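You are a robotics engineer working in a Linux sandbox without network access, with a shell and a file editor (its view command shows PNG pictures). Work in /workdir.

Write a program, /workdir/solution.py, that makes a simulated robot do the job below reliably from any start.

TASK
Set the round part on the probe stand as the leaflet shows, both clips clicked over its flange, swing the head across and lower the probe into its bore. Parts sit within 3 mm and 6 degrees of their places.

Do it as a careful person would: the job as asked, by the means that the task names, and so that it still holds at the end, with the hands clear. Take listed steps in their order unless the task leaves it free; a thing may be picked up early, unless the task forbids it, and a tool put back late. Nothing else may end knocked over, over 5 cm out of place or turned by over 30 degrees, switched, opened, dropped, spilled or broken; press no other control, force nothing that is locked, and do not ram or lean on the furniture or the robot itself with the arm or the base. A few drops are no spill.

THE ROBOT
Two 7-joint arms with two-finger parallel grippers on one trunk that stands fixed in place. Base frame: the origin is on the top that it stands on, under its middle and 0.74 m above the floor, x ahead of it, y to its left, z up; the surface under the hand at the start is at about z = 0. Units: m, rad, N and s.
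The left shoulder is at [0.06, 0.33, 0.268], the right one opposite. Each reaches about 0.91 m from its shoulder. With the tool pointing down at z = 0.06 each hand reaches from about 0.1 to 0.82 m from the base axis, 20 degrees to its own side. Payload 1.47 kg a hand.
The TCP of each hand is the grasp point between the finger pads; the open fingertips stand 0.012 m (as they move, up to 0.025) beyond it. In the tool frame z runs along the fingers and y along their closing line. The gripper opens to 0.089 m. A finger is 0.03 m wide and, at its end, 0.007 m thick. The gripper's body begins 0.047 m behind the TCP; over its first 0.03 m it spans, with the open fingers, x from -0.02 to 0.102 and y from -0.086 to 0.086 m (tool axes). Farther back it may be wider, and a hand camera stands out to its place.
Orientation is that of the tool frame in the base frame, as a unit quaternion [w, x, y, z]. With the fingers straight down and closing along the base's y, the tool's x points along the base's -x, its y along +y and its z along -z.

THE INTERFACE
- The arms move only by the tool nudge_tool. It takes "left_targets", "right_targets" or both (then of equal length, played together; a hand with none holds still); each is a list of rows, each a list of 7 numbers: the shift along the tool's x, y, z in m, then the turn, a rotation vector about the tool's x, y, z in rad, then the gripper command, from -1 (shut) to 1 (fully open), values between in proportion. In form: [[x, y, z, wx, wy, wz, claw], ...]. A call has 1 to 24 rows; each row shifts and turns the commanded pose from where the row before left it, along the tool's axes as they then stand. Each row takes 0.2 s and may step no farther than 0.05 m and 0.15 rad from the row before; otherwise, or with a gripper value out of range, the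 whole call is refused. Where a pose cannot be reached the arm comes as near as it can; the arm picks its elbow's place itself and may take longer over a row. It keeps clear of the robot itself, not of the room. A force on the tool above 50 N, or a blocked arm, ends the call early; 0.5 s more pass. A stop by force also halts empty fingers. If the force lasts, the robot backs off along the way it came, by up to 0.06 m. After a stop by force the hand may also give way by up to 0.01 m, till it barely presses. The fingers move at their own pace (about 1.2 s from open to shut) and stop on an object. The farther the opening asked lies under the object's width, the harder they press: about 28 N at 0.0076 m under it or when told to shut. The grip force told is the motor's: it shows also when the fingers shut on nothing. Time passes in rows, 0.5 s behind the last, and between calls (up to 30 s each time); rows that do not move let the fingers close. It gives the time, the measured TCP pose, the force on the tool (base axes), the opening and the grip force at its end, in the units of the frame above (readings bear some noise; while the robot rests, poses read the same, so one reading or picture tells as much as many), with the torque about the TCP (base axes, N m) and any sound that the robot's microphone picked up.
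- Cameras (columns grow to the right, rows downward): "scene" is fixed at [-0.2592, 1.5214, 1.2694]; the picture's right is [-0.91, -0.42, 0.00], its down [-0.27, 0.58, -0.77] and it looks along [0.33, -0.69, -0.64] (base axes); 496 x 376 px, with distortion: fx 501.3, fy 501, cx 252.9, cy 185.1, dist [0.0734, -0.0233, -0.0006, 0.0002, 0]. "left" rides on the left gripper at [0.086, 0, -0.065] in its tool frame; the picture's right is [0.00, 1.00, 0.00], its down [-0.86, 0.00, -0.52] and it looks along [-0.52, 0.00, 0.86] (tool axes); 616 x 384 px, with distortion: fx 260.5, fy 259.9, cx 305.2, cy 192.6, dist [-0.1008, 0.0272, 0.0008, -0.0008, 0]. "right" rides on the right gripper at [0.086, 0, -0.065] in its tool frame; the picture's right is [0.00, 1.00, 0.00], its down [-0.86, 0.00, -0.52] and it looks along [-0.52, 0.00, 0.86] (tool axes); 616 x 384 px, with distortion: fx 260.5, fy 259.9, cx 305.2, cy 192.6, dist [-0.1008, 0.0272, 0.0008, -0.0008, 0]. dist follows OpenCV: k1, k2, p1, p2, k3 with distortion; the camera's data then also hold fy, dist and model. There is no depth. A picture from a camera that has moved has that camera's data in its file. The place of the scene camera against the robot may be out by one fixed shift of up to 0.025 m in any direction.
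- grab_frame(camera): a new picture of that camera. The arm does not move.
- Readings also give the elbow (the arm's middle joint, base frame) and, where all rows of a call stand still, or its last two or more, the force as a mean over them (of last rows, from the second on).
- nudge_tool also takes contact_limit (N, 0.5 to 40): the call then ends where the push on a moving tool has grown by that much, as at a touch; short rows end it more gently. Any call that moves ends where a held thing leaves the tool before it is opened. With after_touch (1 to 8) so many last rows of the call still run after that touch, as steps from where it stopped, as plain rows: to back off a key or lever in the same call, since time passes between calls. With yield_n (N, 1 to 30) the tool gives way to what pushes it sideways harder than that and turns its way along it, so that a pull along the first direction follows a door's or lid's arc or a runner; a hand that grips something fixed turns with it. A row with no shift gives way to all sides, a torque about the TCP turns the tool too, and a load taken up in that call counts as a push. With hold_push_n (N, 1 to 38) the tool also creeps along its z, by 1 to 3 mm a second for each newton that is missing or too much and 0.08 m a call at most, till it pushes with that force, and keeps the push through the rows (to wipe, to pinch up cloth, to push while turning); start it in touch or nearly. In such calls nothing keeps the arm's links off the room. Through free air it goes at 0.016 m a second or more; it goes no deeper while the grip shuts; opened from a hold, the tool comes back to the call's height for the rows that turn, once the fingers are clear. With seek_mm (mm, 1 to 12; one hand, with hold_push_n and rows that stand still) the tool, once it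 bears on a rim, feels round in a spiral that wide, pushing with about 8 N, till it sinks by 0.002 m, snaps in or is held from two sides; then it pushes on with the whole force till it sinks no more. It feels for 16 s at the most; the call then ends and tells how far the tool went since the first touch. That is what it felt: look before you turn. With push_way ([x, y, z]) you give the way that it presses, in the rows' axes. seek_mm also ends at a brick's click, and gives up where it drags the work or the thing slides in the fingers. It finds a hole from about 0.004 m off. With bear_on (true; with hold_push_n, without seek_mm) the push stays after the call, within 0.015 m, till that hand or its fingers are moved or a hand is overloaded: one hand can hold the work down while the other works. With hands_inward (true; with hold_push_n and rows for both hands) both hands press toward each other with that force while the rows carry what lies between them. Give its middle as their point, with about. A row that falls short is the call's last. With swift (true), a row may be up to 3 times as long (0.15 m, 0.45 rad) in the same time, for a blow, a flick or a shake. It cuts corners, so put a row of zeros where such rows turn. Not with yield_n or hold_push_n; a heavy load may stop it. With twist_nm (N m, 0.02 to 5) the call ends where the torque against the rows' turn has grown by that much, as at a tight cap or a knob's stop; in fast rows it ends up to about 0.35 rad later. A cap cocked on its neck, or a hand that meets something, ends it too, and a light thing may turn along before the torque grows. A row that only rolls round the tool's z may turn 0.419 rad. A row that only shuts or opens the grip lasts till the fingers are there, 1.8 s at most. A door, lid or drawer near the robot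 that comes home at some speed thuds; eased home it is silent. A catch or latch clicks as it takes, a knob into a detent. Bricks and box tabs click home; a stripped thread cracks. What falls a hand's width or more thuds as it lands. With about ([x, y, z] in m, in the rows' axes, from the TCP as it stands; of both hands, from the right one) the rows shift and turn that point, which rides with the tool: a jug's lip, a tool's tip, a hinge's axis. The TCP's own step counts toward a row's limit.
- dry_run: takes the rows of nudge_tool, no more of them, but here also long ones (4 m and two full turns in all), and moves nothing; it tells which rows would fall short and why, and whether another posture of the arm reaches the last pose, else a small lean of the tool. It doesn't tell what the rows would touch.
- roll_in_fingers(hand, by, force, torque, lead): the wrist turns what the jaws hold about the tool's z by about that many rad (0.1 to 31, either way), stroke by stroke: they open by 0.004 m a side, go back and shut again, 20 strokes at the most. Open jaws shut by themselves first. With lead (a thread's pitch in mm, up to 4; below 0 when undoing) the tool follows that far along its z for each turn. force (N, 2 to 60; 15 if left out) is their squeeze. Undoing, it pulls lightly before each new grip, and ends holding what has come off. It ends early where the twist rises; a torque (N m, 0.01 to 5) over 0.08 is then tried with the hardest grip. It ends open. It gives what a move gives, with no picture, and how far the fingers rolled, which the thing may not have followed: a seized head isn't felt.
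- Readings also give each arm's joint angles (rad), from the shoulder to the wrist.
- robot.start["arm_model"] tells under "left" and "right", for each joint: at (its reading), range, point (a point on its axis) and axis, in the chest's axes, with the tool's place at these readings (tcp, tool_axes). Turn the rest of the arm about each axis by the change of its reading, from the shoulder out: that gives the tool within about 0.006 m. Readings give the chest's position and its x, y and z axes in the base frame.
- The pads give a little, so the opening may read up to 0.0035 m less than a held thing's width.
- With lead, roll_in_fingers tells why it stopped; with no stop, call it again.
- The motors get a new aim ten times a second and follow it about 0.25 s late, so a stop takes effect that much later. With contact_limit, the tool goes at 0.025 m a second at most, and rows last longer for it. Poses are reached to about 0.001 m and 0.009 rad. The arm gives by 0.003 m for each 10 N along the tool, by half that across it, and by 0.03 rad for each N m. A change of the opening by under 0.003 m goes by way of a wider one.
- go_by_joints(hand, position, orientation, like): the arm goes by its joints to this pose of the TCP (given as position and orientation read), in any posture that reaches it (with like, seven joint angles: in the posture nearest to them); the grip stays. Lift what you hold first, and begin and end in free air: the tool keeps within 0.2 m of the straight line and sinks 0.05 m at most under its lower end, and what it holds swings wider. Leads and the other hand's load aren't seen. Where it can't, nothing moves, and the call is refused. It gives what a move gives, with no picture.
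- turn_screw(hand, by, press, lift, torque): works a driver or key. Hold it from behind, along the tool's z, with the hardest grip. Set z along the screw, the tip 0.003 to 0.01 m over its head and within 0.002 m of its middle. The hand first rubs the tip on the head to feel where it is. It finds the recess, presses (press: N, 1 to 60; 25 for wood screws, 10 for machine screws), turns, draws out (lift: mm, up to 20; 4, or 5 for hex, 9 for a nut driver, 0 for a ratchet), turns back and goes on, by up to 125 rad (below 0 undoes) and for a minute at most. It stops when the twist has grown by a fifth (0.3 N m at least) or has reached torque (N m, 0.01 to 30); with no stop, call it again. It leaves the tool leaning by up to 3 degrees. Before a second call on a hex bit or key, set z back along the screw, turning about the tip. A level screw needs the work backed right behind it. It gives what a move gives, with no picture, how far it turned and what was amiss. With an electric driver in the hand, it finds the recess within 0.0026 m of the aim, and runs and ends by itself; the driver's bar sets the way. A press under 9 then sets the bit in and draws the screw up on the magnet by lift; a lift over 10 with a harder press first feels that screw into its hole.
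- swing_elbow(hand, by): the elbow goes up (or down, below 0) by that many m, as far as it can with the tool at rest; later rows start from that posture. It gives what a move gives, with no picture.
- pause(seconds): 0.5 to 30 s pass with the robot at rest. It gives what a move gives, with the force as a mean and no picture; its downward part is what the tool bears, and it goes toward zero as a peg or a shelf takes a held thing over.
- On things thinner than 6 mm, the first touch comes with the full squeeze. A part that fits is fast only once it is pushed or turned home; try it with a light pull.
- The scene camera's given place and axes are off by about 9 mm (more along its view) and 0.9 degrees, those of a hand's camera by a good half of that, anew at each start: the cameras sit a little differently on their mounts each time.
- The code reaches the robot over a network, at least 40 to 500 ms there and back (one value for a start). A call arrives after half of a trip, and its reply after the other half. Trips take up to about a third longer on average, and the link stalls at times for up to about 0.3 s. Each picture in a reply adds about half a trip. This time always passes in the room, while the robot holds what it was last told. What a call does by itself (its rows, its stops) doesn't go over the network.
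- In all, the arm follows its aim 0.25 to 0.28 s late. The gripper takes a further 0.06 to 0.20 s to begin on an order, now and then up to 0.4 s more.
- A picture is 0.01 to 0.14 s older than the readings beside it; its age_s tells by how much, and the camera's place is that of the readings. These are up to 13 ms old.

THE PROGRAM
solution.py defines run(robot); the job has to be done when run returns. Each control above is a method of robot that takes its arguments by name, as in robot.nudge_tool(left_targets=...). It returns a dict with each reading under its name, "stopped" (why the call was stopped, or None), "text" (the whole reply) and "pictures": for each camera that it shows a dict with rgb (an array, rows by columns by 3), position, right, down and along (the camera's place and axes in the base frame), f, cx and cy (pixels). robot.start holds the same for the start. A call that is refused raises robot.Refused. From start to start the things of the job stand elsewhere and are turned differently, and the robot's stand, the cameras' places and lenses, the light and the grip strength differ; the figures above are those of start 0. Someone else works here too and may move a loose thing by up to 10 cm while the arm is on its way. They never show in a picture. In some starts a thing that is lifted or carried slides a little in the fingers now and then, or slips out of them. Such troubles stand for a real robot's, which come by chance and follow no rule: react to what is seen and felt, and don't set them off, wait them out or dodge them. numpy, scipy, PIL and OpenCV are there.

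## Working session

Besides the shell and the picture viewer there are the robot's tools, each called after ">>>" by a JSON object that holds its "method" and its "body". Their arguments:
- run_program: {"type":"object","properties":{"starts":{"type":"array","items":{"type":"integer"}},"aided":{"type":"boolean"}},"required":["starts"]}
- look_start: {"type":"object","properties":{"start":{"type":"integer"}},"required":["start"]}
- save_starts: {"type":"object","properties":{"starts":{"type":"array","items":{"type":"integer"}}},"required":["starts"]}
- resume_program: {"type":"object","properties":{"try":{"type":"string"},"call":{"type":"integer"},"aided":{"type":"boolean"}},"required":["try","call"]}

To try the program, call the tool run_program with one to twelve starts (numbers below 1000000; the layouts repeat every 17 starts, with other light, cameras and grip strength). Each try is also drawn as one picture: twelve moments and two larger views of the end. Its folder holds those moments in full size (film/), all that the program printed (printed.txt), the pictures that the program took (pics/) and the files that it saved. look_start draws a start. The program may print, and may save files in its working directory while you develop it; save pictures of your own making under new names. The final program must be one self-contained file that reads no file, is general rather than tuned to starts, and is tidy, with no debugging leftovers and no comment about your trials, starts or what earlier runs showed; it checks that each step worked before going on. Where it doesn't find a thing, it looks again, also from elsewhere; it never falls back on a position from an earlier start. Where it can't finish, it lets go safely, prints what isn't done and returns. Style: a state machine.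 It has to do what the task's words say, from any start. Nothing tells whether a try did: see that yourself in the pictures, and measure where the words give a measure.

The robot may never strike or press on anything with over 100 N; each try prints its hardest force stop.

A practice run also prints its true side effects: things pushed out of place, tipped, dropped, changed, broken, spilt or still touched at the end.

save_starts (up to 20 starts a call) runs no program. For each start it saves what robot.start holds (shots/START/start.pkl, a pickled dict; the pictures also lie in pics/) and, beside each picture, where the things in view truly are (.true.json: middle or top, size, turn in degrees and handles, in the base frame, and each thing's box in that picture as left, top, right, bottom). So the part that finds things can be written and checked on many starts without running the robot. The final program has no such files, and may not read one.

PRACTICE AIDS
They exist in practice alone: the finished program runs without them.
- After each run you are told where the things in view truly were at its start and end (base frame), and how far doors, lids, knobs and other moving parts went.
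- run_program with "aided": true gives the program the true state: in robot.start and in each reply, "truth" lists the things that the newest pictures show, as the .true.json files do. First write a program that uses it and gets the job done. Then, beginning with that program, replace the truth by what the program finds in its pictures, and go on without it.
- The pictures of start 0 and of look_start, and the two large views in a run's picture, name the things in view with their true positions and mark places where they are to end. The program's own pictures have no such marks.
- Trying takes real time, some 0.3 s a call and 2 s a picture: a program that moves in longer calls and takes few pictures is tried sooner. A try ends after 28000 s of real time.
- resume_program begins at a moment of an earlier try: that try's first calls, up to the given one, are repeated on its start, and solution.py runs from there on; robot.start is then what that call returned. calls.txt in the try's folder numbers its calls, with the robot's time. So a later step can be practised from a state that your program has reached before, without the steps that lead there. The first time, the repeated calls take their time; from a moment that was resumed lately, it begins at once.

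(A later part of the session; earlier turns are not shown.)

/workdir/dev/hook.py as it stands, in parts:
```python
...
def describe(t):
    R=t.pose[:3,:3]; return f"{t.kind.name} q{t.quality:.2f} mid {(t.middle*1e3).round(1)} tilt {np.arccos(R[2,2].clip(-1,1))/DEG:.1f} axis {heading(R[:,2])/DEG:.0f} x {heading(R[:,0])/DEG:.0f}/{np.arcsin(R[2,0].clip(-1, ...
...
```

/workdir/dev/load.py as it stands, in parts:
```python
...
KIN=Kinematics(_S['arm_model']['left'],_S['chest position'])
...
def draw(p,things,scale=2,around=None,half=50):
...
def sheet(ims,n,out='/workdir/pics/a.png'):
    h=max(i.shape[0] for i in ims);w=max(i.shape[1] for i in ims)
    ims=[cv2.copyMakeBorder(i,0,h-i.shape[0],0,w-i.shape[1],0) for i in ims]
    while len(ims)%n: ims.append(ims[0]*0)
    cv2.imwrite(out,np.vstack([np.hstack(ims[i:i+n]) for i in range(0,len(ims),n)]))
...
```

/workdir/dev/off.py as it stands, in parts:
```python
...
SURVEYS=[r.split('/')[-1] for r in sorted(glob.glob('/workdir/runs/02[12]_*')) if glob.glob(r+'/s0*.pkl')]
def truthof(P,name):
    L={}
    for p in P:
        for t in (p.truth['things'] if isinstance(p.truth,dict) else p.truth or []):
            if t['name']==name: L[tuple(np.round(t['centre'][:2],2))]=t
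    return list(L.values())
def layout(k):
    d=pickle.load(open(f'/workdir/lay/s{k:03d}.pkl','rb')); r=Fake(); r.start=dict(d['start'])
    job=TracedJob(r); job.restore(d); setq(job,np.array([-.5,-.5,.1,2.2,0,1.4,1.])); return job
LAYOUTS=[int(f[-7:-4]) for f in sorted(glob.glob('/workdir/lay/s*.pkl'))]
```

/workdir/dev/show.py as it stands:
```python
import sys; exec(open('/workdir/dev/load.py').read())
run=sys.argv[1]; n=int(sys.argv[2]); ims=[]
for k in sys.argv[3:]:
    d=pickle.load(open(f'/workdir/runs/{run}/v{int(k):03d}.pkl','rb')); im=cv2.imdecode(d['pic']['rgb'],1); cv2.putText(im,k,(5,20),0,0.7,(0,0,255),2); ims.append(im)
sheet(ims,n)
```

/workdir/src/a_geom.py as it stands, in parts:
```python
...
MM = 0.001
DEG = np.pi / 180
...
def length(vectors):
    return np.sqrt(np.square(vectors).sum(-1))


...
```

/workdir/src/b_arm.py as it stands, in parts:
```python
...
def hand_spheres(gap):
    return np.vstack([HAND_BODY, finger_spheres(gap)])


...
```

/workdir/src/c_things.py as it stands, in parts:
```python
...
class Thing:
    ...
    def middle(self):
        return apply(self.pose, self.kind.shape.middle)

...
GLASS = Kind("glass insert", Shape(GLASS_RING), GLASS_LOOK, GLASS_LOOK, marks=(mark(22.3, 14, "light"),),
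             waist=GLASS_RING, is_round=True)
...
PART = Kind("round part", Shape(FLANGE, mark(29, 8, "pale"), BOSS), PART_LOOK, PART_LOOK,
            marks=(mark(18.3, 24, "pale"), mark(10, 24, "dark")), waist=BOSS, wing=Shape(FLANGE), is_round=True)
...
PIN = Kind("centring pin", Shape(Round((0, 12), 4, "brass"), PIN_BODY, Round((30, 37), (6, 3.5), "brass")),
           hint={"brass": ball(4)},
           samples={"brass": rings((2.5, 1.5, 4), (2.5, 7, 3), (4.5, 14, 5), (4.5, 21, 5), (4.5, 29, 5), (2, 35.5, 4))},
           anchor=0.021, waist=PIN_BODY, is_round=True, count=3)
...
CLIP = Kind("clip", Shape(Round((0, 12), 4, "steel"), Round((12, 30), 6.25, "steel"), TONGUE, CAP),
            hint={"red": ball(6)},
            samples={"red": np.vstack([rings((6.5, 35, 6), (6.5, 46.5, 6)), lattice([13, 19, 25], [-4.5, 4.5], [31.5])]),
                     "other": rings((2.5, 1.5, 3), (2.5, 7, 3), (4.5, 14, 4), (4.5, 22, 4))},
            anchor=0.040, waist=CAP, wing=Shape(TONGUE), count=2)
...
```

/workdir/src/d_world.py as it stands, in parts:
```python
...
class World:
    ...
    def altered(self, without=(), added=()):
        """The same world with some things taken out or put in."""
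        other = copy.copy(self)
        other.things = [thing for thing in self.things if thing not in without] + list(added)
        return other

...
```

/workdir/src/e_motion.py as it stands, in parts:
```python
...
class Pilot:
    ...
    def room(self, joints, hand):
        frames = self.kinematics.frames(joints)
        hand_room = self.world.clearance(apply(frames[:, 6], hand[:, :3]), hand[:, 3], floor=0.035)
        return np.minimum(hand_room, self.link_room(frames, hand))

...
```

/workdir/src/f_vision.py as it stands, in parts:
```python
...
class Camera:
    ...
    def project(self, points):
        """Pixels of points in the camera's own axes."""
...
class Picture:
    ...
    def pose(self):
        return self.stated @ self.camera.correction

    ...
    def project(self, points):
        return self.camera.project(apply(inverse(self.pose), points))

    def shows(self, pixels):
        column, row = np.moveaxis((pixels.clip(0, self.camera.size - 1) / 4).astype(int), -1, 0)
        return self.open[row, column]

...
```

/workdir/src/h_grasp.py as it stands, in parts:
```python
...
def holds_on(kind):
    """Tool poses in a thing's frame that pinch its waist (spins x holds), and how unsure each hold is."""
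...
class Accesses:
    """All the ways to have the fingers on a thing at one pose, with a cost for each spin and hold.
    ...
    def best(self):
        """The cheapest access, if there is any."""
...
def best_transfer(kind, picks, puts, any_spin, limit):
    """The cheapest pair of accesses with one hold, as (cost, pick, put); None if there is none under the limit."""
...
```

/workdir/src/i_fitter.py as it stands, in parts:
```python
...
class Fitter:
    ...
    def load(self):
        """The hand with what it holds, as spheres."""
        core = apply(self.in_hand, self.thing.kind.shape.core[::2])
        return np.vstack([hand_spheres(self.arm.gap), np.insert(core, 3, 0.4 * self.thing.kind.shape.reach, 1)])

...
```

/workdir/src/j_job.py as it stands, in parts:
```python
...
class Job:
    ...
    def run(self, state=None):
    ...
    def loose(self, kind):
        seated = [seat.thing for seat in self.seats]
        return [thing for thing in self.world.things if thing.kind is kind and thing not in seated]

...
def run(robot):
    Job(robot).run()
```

View /workdir/start0/pics/000_scene.png

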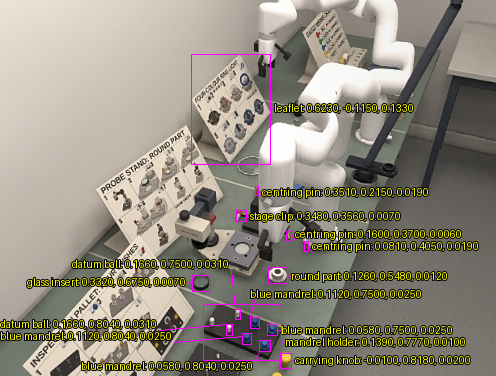

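```bash
cd /workdir; cat > t.py <<'E'
exec(open('/workdir/dev/off.py').read())
for k in LAYOUTS:
    job=layout(k); y0=job.stand.pose[1,3]
    s=f"{k} y0 {y0*1e3:.0f}: "
    for t in job.world.things[4:]:
        R=t.pose[:3,:3]
        s+=f"{t.kind.name[:5] if t.kind is not PIN else 'pin'}({t.middle[0]*1e3:.0f},{(t.middle[1]-y0)*1e3:.0f},{t.middle[2]*1e3:.0f}"+(f" t{np.arccos(R[2,2].clip(-1,1))/DEG:.0f}" if t.kind.anchor else '')+") "
    print(s)
E
OMP_NUM_THREADS=1 python t.py; for r in 021_start18 021_start19 021_start23 021_start24; do ls runs/$r | head -50 | tr '\n' ' '; echo; done
```

```text
0 y0 518: holde(269,-178,10) glass(332,156,7) pin(81,-113,19 t1) pin(351,-303,19 t2) pin(161,-148,3 t84) round(126,30,12) clip(348,-162,7 t86) clip(200,-188,6 t89) 
1 y0 318: holde(229,-190,11) glass(249,154,7) pin(365,-295,19 t0) pin(136,-79,19 t3) pin(434,-79,19 t2) round(413,133,12) clip(135,-207,7 t88) clip(167,-240,7 t87) 
2 y0 318: holde(268,-178,10) glass(135,-115,7) pin(386,-93,19 t3) pin(365,-254,19 t2) pin(168,-8,19 t0) round(359,185,12) clip(171,82,8 t89) clip(400,-170,7 t88) 
3 y0 418: holde(268,-178,10) glass(204,116,6) pin(386,-184,19 t1) pin(312,-292,19 t2) pin(174,-105,19 t3) round(108,14,11) clip(174,-174,7 t86) clip(138,-253,7 t87) 
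4 y0 517: holde(270,-178,10) glass(92,142,6) pin(345,-273,19 t11) pin(286,-277,18 t8) pin(232,89,19 t2) round(119,-0,12) clip(409,-147,11 t94) clip(167,-99,7 t82) 
5 y0 319: holde(269,-179,9) pin(418,-154,19 t3) pin(163,-47,19 t7) pin(97,-202,19 t3) round(356,178,12) clip(361,-229,8 t88) clip(176,-237,7 t88) glass(112,-88,6) 
6 y0 369: holde(270,-178,9) glass(172,115,7) pin(380,-175,19 t2) pin(315,-323,19 t2) pin(280,-103,19 t1) round(354,132,12) clip(393,-100,8 t89) clip(68,-119,9 t51) 
7 y0 517: holde(346,-234,9) glass(110,121,6) pin(147,22,18 t2) pin(189,-122,19 t2) pin(259,-135,19 t3) round(359,167,12) clip(73,38,6 t86) clip(274,-253,7 t86) 
8 y0 618: holde(269,-178,10) pin(238,-95,12 t58) pin(271,-270,6 t90) pin(309,-307,19 t3) round(168,151,13) clip(244,-288,7 t88) clip(154,33,8 t89) 
9 y0 518: holde(281,-198,10) glass(332,181,7) pin(194,-185,18 t2) pin(389,-138,18 t1) pin(240,-93,18 t2) round(119,-19,12) clip(403,-98,7 t88) clip(198,-261,7 t89) 
11 y0 517: holde(269,-178,9) glass(148,142,7) pin(122,57,18 t3) pin(380,-137,19 t1) pin(174,65,19 t2) round(346,176,12) clip(232,-326,7 t87) clip(247,100,7 t87) 
12 y0 418: holde(269,-178,10) glass(218,111,7) pin(477,-66,19 t2) pin(236,-278,19 t1) pin(141,-207,19 t2) round(76,70,12) clip(146,38,11 t51) clip(186,-145,7 t88) 
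13 y0 517: holde(258,-186,9) glass(348,139,7) pin(161,-33,19 t1) pin(197,-269,7 t89) pin(206,-310,6 t89) round(407,-157,12) clip(325,-270,7 t86) clip(239,97,8 t90) 
14 y0 318: holde(267,-178,9) glass(200,145,7) pin(95,118,19 t2) pin(258,-90,19 t1) pin(213,-317,19 t0) round(388,-136,12) clip(375,-211,7 t87) clip(147,-87,7 t88) 
15 y0 519: holde(269,-178,9) glass(218,139,6) pin(144,-57,19 t2) pin(187,-183,18 t1) pin(442,-298,18 t2) round(388,128,11) clip(355,-201,7 t88) clip(148,75,17 t89) 
16 y0 419: holde(269,-178,9) glass(117,133,7) pin(57,-191,19 t4) pin(296,-265,19 t2) pin(158,-146,19 t5) round(90,24,12) clip(398,-109,7 t87) clip(243,-286,7 t89) 
calls.txt film film.png log.txt pics printed.txt s033.pkl s046.pkl s057.pkl s064.pkl s070.pkl s079.pkl s088.pkl s099.pkl solution.py v000.pkl v001.pkl v002.pkl v003.pkl v004.pkl v005.pkl v006.pkl v007.pkl v008.pkl v009.pkl v010.pkl v011.pkl v012.pkl v013.pkl v014.pkl v015.pkl v016.pkl v017.pkl v018.pkl v019.pkl v020.pkl v021.pkl v022.pkl v023.pkl v024.pkl v025.pkl v026.pkl v027.pkl v028.pkl v029.pkl v030.pkl v031.pkl v032.pkl 
calls.txt film film.png log.txt pics printed.txt s033.pkl s043.pkl s052.pkl s062.pkl s069.pkl s083.pkl s098.pkl s106.pkl solution.py v000.pkl v001.pkl v002.pkl v003.pkl v004.pkl v005.pkl v006.pkl v007.pkl v008.pkl v009.pkl v010.pkl v011.pkl v012.pkl v013.pkl v014.pkl v015.pkl v016.pkl v017.pkl v018.pkl v019.pkl v020.pkl v021.pkl v022.pkl v023.pkl v024.pkl v025.pkl v026.pkl v027.pkl v028.pkl v029.pkl v030.pkl 
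calls.txt film film.png log.txt pics printed.txt s033.pkl s042.pkl s052.pkl s060.pkl s066.pkl s077.pkl s126.pkl s136.pkl solution.py v000.pkl v001.pkl v002.pkl v003.pkl v004.pkl v005.pkl v006.pkl v007.pkl v008.pkl v009.pkl v010.pkl v011.pkl v012.pkl v013.pkl v014.pkl v015.pkl v016.pkl v017.pkl v018.pkl v019.pkl v020.pkl v021.pkl v022.pkl v023.pkl v024.pkl v025.pkl v026.pkl v027.pkl v028.pkl v029.pkl v030.pkl v031.pkl v032.pkl v033.pkl v034.pkl 
calls.txt film film.png log.txt pics printed.txt s029.pkl s039.pkl s049.pkl s057.pkl s065.pkl s077.pkl s084.pkl s096.pkl solution.py v000.pkl v001.pkl v002.pkl v003.pkl v004.pkl v005.pkl v006.pkl v007.pkl v008.pkl v009.pkl v010.pkl v011.pkl v012.pkl v013.pkl v014.pkl v015.pkl v016.pkl v017.pkl v018.pkl v019.pkl v020.pkl v021.pkl v022.pkl v023.pkl v024.pkl v025.pkl v026.pkl v027.pkl v028.pkl v029.pkl v030.pkl v031.pkl v032.pkl 
```

```bash
cd /workdir; grep -n "STATE\|PIC" runs/021_start19/log.txt | tr '\n' ' ' | cut -c1-1500; echo; grep -n "STATE\|PIC" runs/021_start18/log.txt | tr '\n' ' ' | cut -c1-1500; python dev/show.py 021_start19 2 8 22 23 24
```

```text
1:# STATE get_ready call 0 5:# STATE find_stand call 3 7:5 PIC v000 9:7 PIC v001 11:9 PIC v002 13:11 PIC v003 16:14 PIC v004 19:17 PIC v005 24:22 PIC v006 29:27 PIC v007 32:30 PIC v008 35:33 PIC v009 45:# STATE inspect call 33 49:37 PIC v010 52:40 PIC v011 55:43 PIC v012 57:# STATE inspect call 43 60:46 PIC v013 63:49 PIC v014 66:52 PIC v015 68:# STATE inspect call 52 70:54 PIC v016 74:58 PIC v017 78:62 PIC v018 80:# STATE inspect call 62 83:65 PIC v019 85:67 PIC v020 87:69 PIC v021 89:# STATE inspect call 69 93:73 PIC v022 98:78 PIC v023 103:83 PIC v024 105:# STATE inspect call 83 109:87 PIC v025 112:90 PIC v026 120:98 PIC v027 122:# STATE inspect call 98 126:102 PIC v028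 128:104 PIC v029 130:106 PIC v030 

1:# STATE get_ready call 0 5:# STATE find_stand call 3 7:5 PIC v000 9:7 PIC v001 11:9 PIC v002 13:11 PIC v003 16:14 PIC v004 19:17 PIC v005 24:22 PIC v006 29:27 PIC v007 32:30 PIC v008 35:33 PIC v009 45:# STATE inspect call 33 50:38 PIC v010 54:42 PIC v011 58:46 PIC v012 60:# STATE inspect call 46 63:49 PIC v013 67:53 PIC v014 71:57 PIC v015 73:# STATE inspect call 57 75:59 PIC v016 78:62 PIC v017 80:64 PIC v018 82:# STATE inspect call 64 84:66 PIC v019 86:68 PIC v020 88:70 PIC v021 90:# STATE inspect call 70 93:73 PIC v022 96:76 PIC v023 99:79 PIC v024 101:# STATE inspect call 79 105:83 PIC v025 108:86 PIC v026 110:88 PIC v027 112:# STATE inspect call 88 114:90 PIC v028 116:92 PIC v029 118:94 PIC v030 120:96 PIC v031 123:99 PIC v032 
```

View /workdir/pics/a.png

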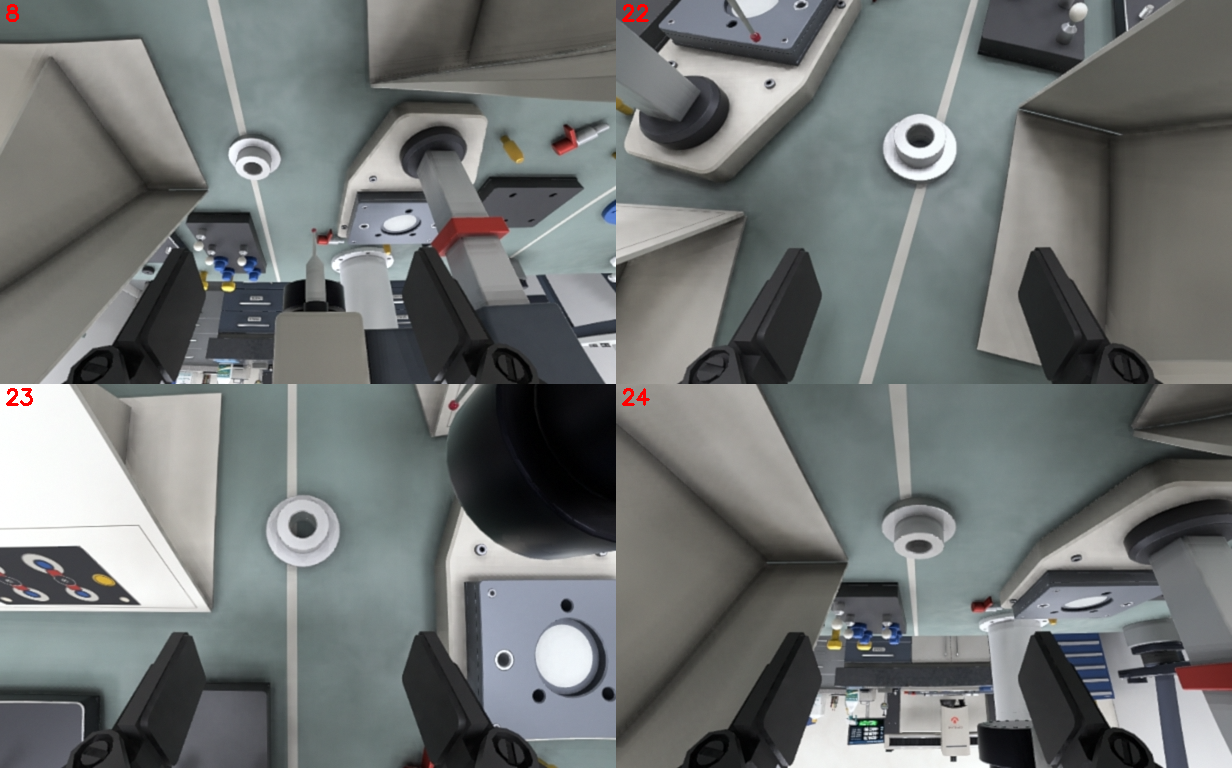

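```bash
cd /workdir; cat dev/recal.py; cat > dev/crop.py <<'E'
exec(open('/workdir/dev/off.py').read())
def runof(k): return next(r for r in SURVEYS if int(r.split('start')[1])%17==k)
def crops(k,kind,at,n=3,half=60):
    job=layout(k); y0=job.stand.pose[1,3]; t=min(job.loose(kind),key=lambda t:length((t.middle[:2]-[0,y0])*1e3-at))
    r=runof(k); P=load(sorted(glob.glob(f'/workdir/runs/{r}/v*.pkl')),job.lookout.camera)
    V=sorted([p for p in P if p.shows(p.project(t.middle[None]))[0]],key=lambda p:length(p.eye-t.middle))[:n]
    tr=sorted(truthof(P,{CLIP:'stage clip',PIN:'centring pin',PART:'round part',GLASS:'glass insert'}[kind]),key=lambda x:length(np.array(x['centre'])-t.middle))[:1]
    print(k,describe(t),[(x['centre'],x.get('size')) for x in tr])
    return [draw(p,[t],2,t.middle,half) for p in V]
if __name__=='__main__':
    ims=[]
    for k,kind,at in [(1,CLIP,(167,-240)),(5,CLIP,(176,-237)),(6,CLIP,(68,-119)),(12,CLIP,(146,38)),(15,CLIP,(148,75)),(8,PIN,(238,-95)),(0,PIN,(161,-148)),(0,CLIP,(200,-188))]: ims+=crops(k,kind,at)
    sheet(ims,6)
E
OMP_NUM_THREADS=1 python dev/crop.py
```

```text
exec(open('/workdir/dev/off.py').read())
import re
def recal(r):
    job=offline(r,last(r,-1)); cam=job.lookout.camera; cam.correction=np.eye(4)
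    n=len(glob.glob(f'/workdir/runs/{r}/v*.pkl')); P=pics(r,range(n),job); far,near=P[:4],P[4:8]
    t=find(STAND,far,np.array([.25,.4,0]),.5)[0]; pose=calibrated(t.pose,near,far); job.q=t.quality,rated(STAND,pose,near).quality
    return job,P,pose
if __name__=='__main__':
  for r in SURVEYS:
    job,P,pose=recal(r); E=[]
    for t in job.world.things[5:]:
        if t.kind not in (PIN,GLASS,PART) : continue
        V=[p for p in P[10:] if length(p.eye-t.middle)<0.22 and p.shows(p.project(t.middle[None]))[0]]
        if len(V)<3: continue
        n=rated(t.kind,t.pose,V); n=rated(t.kind,n.pose,V)
        tr=min(truthof(P,t.kind.name),key=lambda x:length(np.array(x['centre'])-t.middle))
        z={PIN:.0185 if t.is_upright else tr['centre'][2],GLASS:.007,PART:.012}[t.kind]
        E.append((n.middle-[*tr['centre'][:2],z])*1e3)
    print(r[-2:],(pose[:3,3]*1e3).round(1),round(heading(pose[:,0])/DEG,2),'err mean',np.mean(E,0).round(1),'max',np.abs(E).max(0).round(1),len(E),np.round(job.q,2))
1 clip q0.63 mid [167.1  77.7   6.9] tilt 86.8 axis 49 x -41/-4 [([0.167, 0.078, 0.007], [0.016, 0.035, 0.048])]
5 clip q0.66 mid [176.5  81.3   7.1] tilt 87.7 axis -45 x -134/-5 [([0.177, 0.08, 0.007], [0.016, 0.035, 0.048])]
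6 clip q0.67 mid [ 67.6 249.8   8.8] tilt 50.7 axis 159 x 166/-50 [([0.067, 0.25, 0.01], [0.016, 0.035, 0.048])]
12 clip q0.61 mid [145.8 456.9  10.6] tilt 51.1 axis -118 x -112/-51 [([0.145, 0.457, 0.01], [0.016, 0.035, 0.048])]
15 clip q0.61 mid [148.  593.7  16.7] tilt 89.3 axis 139 x -129/69 [([0.148, 0.593, 0.016], [0.016, 0.035, 0.048])]
8 centring pin q0.85 mid [238.1 522.4  12.3] tilt 57.6 axis -90 x 49/50 [([0.239, 0.523, 0.012], [0.012, 0.012, 0.037])]
0 centring pin q0.86 mid [160.8 369.9   3.5] tilt 84.1 axis 121 x -153/-34 [([0.16, 0.37, 0.006], [0.012, 0.012, 0.037])]
0 clip q0.63 mid [199.7 329.6   6.3] tilt 89.4 axis -155 x -65/-7 [([0.198, 0.33, 0.007], [0.016, 0.035, 0.048])]
```

View /workdir/pics/a.png

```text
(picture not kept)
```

```bash
cd /workdir; cat > t.py <<'E'
exec(open('/workdir/dev/off.py').read())
import cProfile,pstats
job=layout(2); kind=PART; thing=job.loose(kind)[0]; world=job.world.altered([thing])
for kd in job.LOOSE: print(kd.name,holds_on(kd)[0].shape)
q=np.random.default_rng(0).normal(size=(200,7))*0.3+job.arm.joints; hand=hand_spheres(0.04); print(len(hand),len(KIN.owner))
def f():
    for _ in range(10): job.pilot.room(q,hand)
    A=Accesses(job.pilot,world,kind,thing.pose,holds_on(kind)[0],3*MM,(0,.5)); A.best()
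    t=job.loose(CLIP)[0]; A=Accesses(job.pilot,job.world.altered([t]),CLIP,t.pose,holds_on(CLIP)[0],3*MM,(0,.5)); 
    B=Accesses(job.pilot,job.world.altered([t]),CLIP,job.seats[-1].pose,holds_on(CLIP)[0],3*MM); print(best_transfer(CLIP,A,B,False,14))
cProfile.run('f()','/tmp/p'); pstats.Stats('/tmp/p').sort_stats('cumtime').print_stats(22)
E
OMP_NUM_THREADS=1 python t.py | cut -c1-170 | grep -v '^$'
```

```text
glass insert (24, 2586, 4, 4)
centring pin (24, 2900, 4, 4)
round part (24, 2705, 4, 4)
clip (24, 2609, 4, 4)
40 35
None
Wed Dec 23 00:04:13 2026    /tmp/p
         1069193 function calls in 4.331 seconds
   Ordered by: cumulative time
   List reduced from 167 to 22 due to restriction <22>
   ncalls  tottime  percall  cumtime  percall filename:lineno(function)
        1    0.000    0.000    4.331    4.331 {built-in method builtins.exec}
        1    0.000    0.000    4.331    4.331 <string>:1(<module>)
        1    0.000    0.000    4.331    4.331 /workdir/t.py:6(f)
     2111    0.075    0.000    3.707    0.002 /workdir/src/h_grasp.py:70(room_left)
     4551    0.049    0.000    3.695    0.001 /workdir/src/d_world.py:84(clearance)
     4551    0.221    0.000    3.586    0.001 /workdir/src/d_world.py:74(distance)
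      308    0.009    0.000    2.712    0.009 /workdir/src/h_grasp.py:92(checked)
      302    0.079    0.000    2.639    0.009 /workdir/src/h_grasp.py:78(examine)
        1    0.008    0.008    2.521    2.521 /workdir/src/h_grasp.py:107(best)
     1489    0.003    0.000    1.825    0.001 /workdir/src/c_things.py:35(distance)
     1489    0.184    0.000    1.822    0.001 /workdir/src/a_geom.py:138(distance)
        3    0.021    0.007    1.374    0.458 /workdir/src/h_grasp.py:49(__init__)
    88796    1.184    0.000    1.184    0.000 {method 'reduce' of 'numpy.ufunc' objects}
     3510    0.249    0.000    0.816    0.000 /workdir/src/a_geom.py:108(distance)
   116807    0.693    0.000    0.762    0.000 /workdir/src/a_geom.py:70(apply)
    62185    0.199    0.000    0.631    0.000 /workdir/src/a_geom.py:78(length)
   109224    0.069    0.000    0.611    0.000 /workdir/src/c_things.py:31(middle)
    63768    0.042    0.000    0.562    0.000 {method 'sum' of 'numpy.ndarray' objects}
    12616    0.011    0.000    0.470    0.000 {method 'max' of 'numpy.ndarray' objects}
     3421    0.236    0.000    0.415    0.000 /workdir/src/a_geom.py:121(distance)
```

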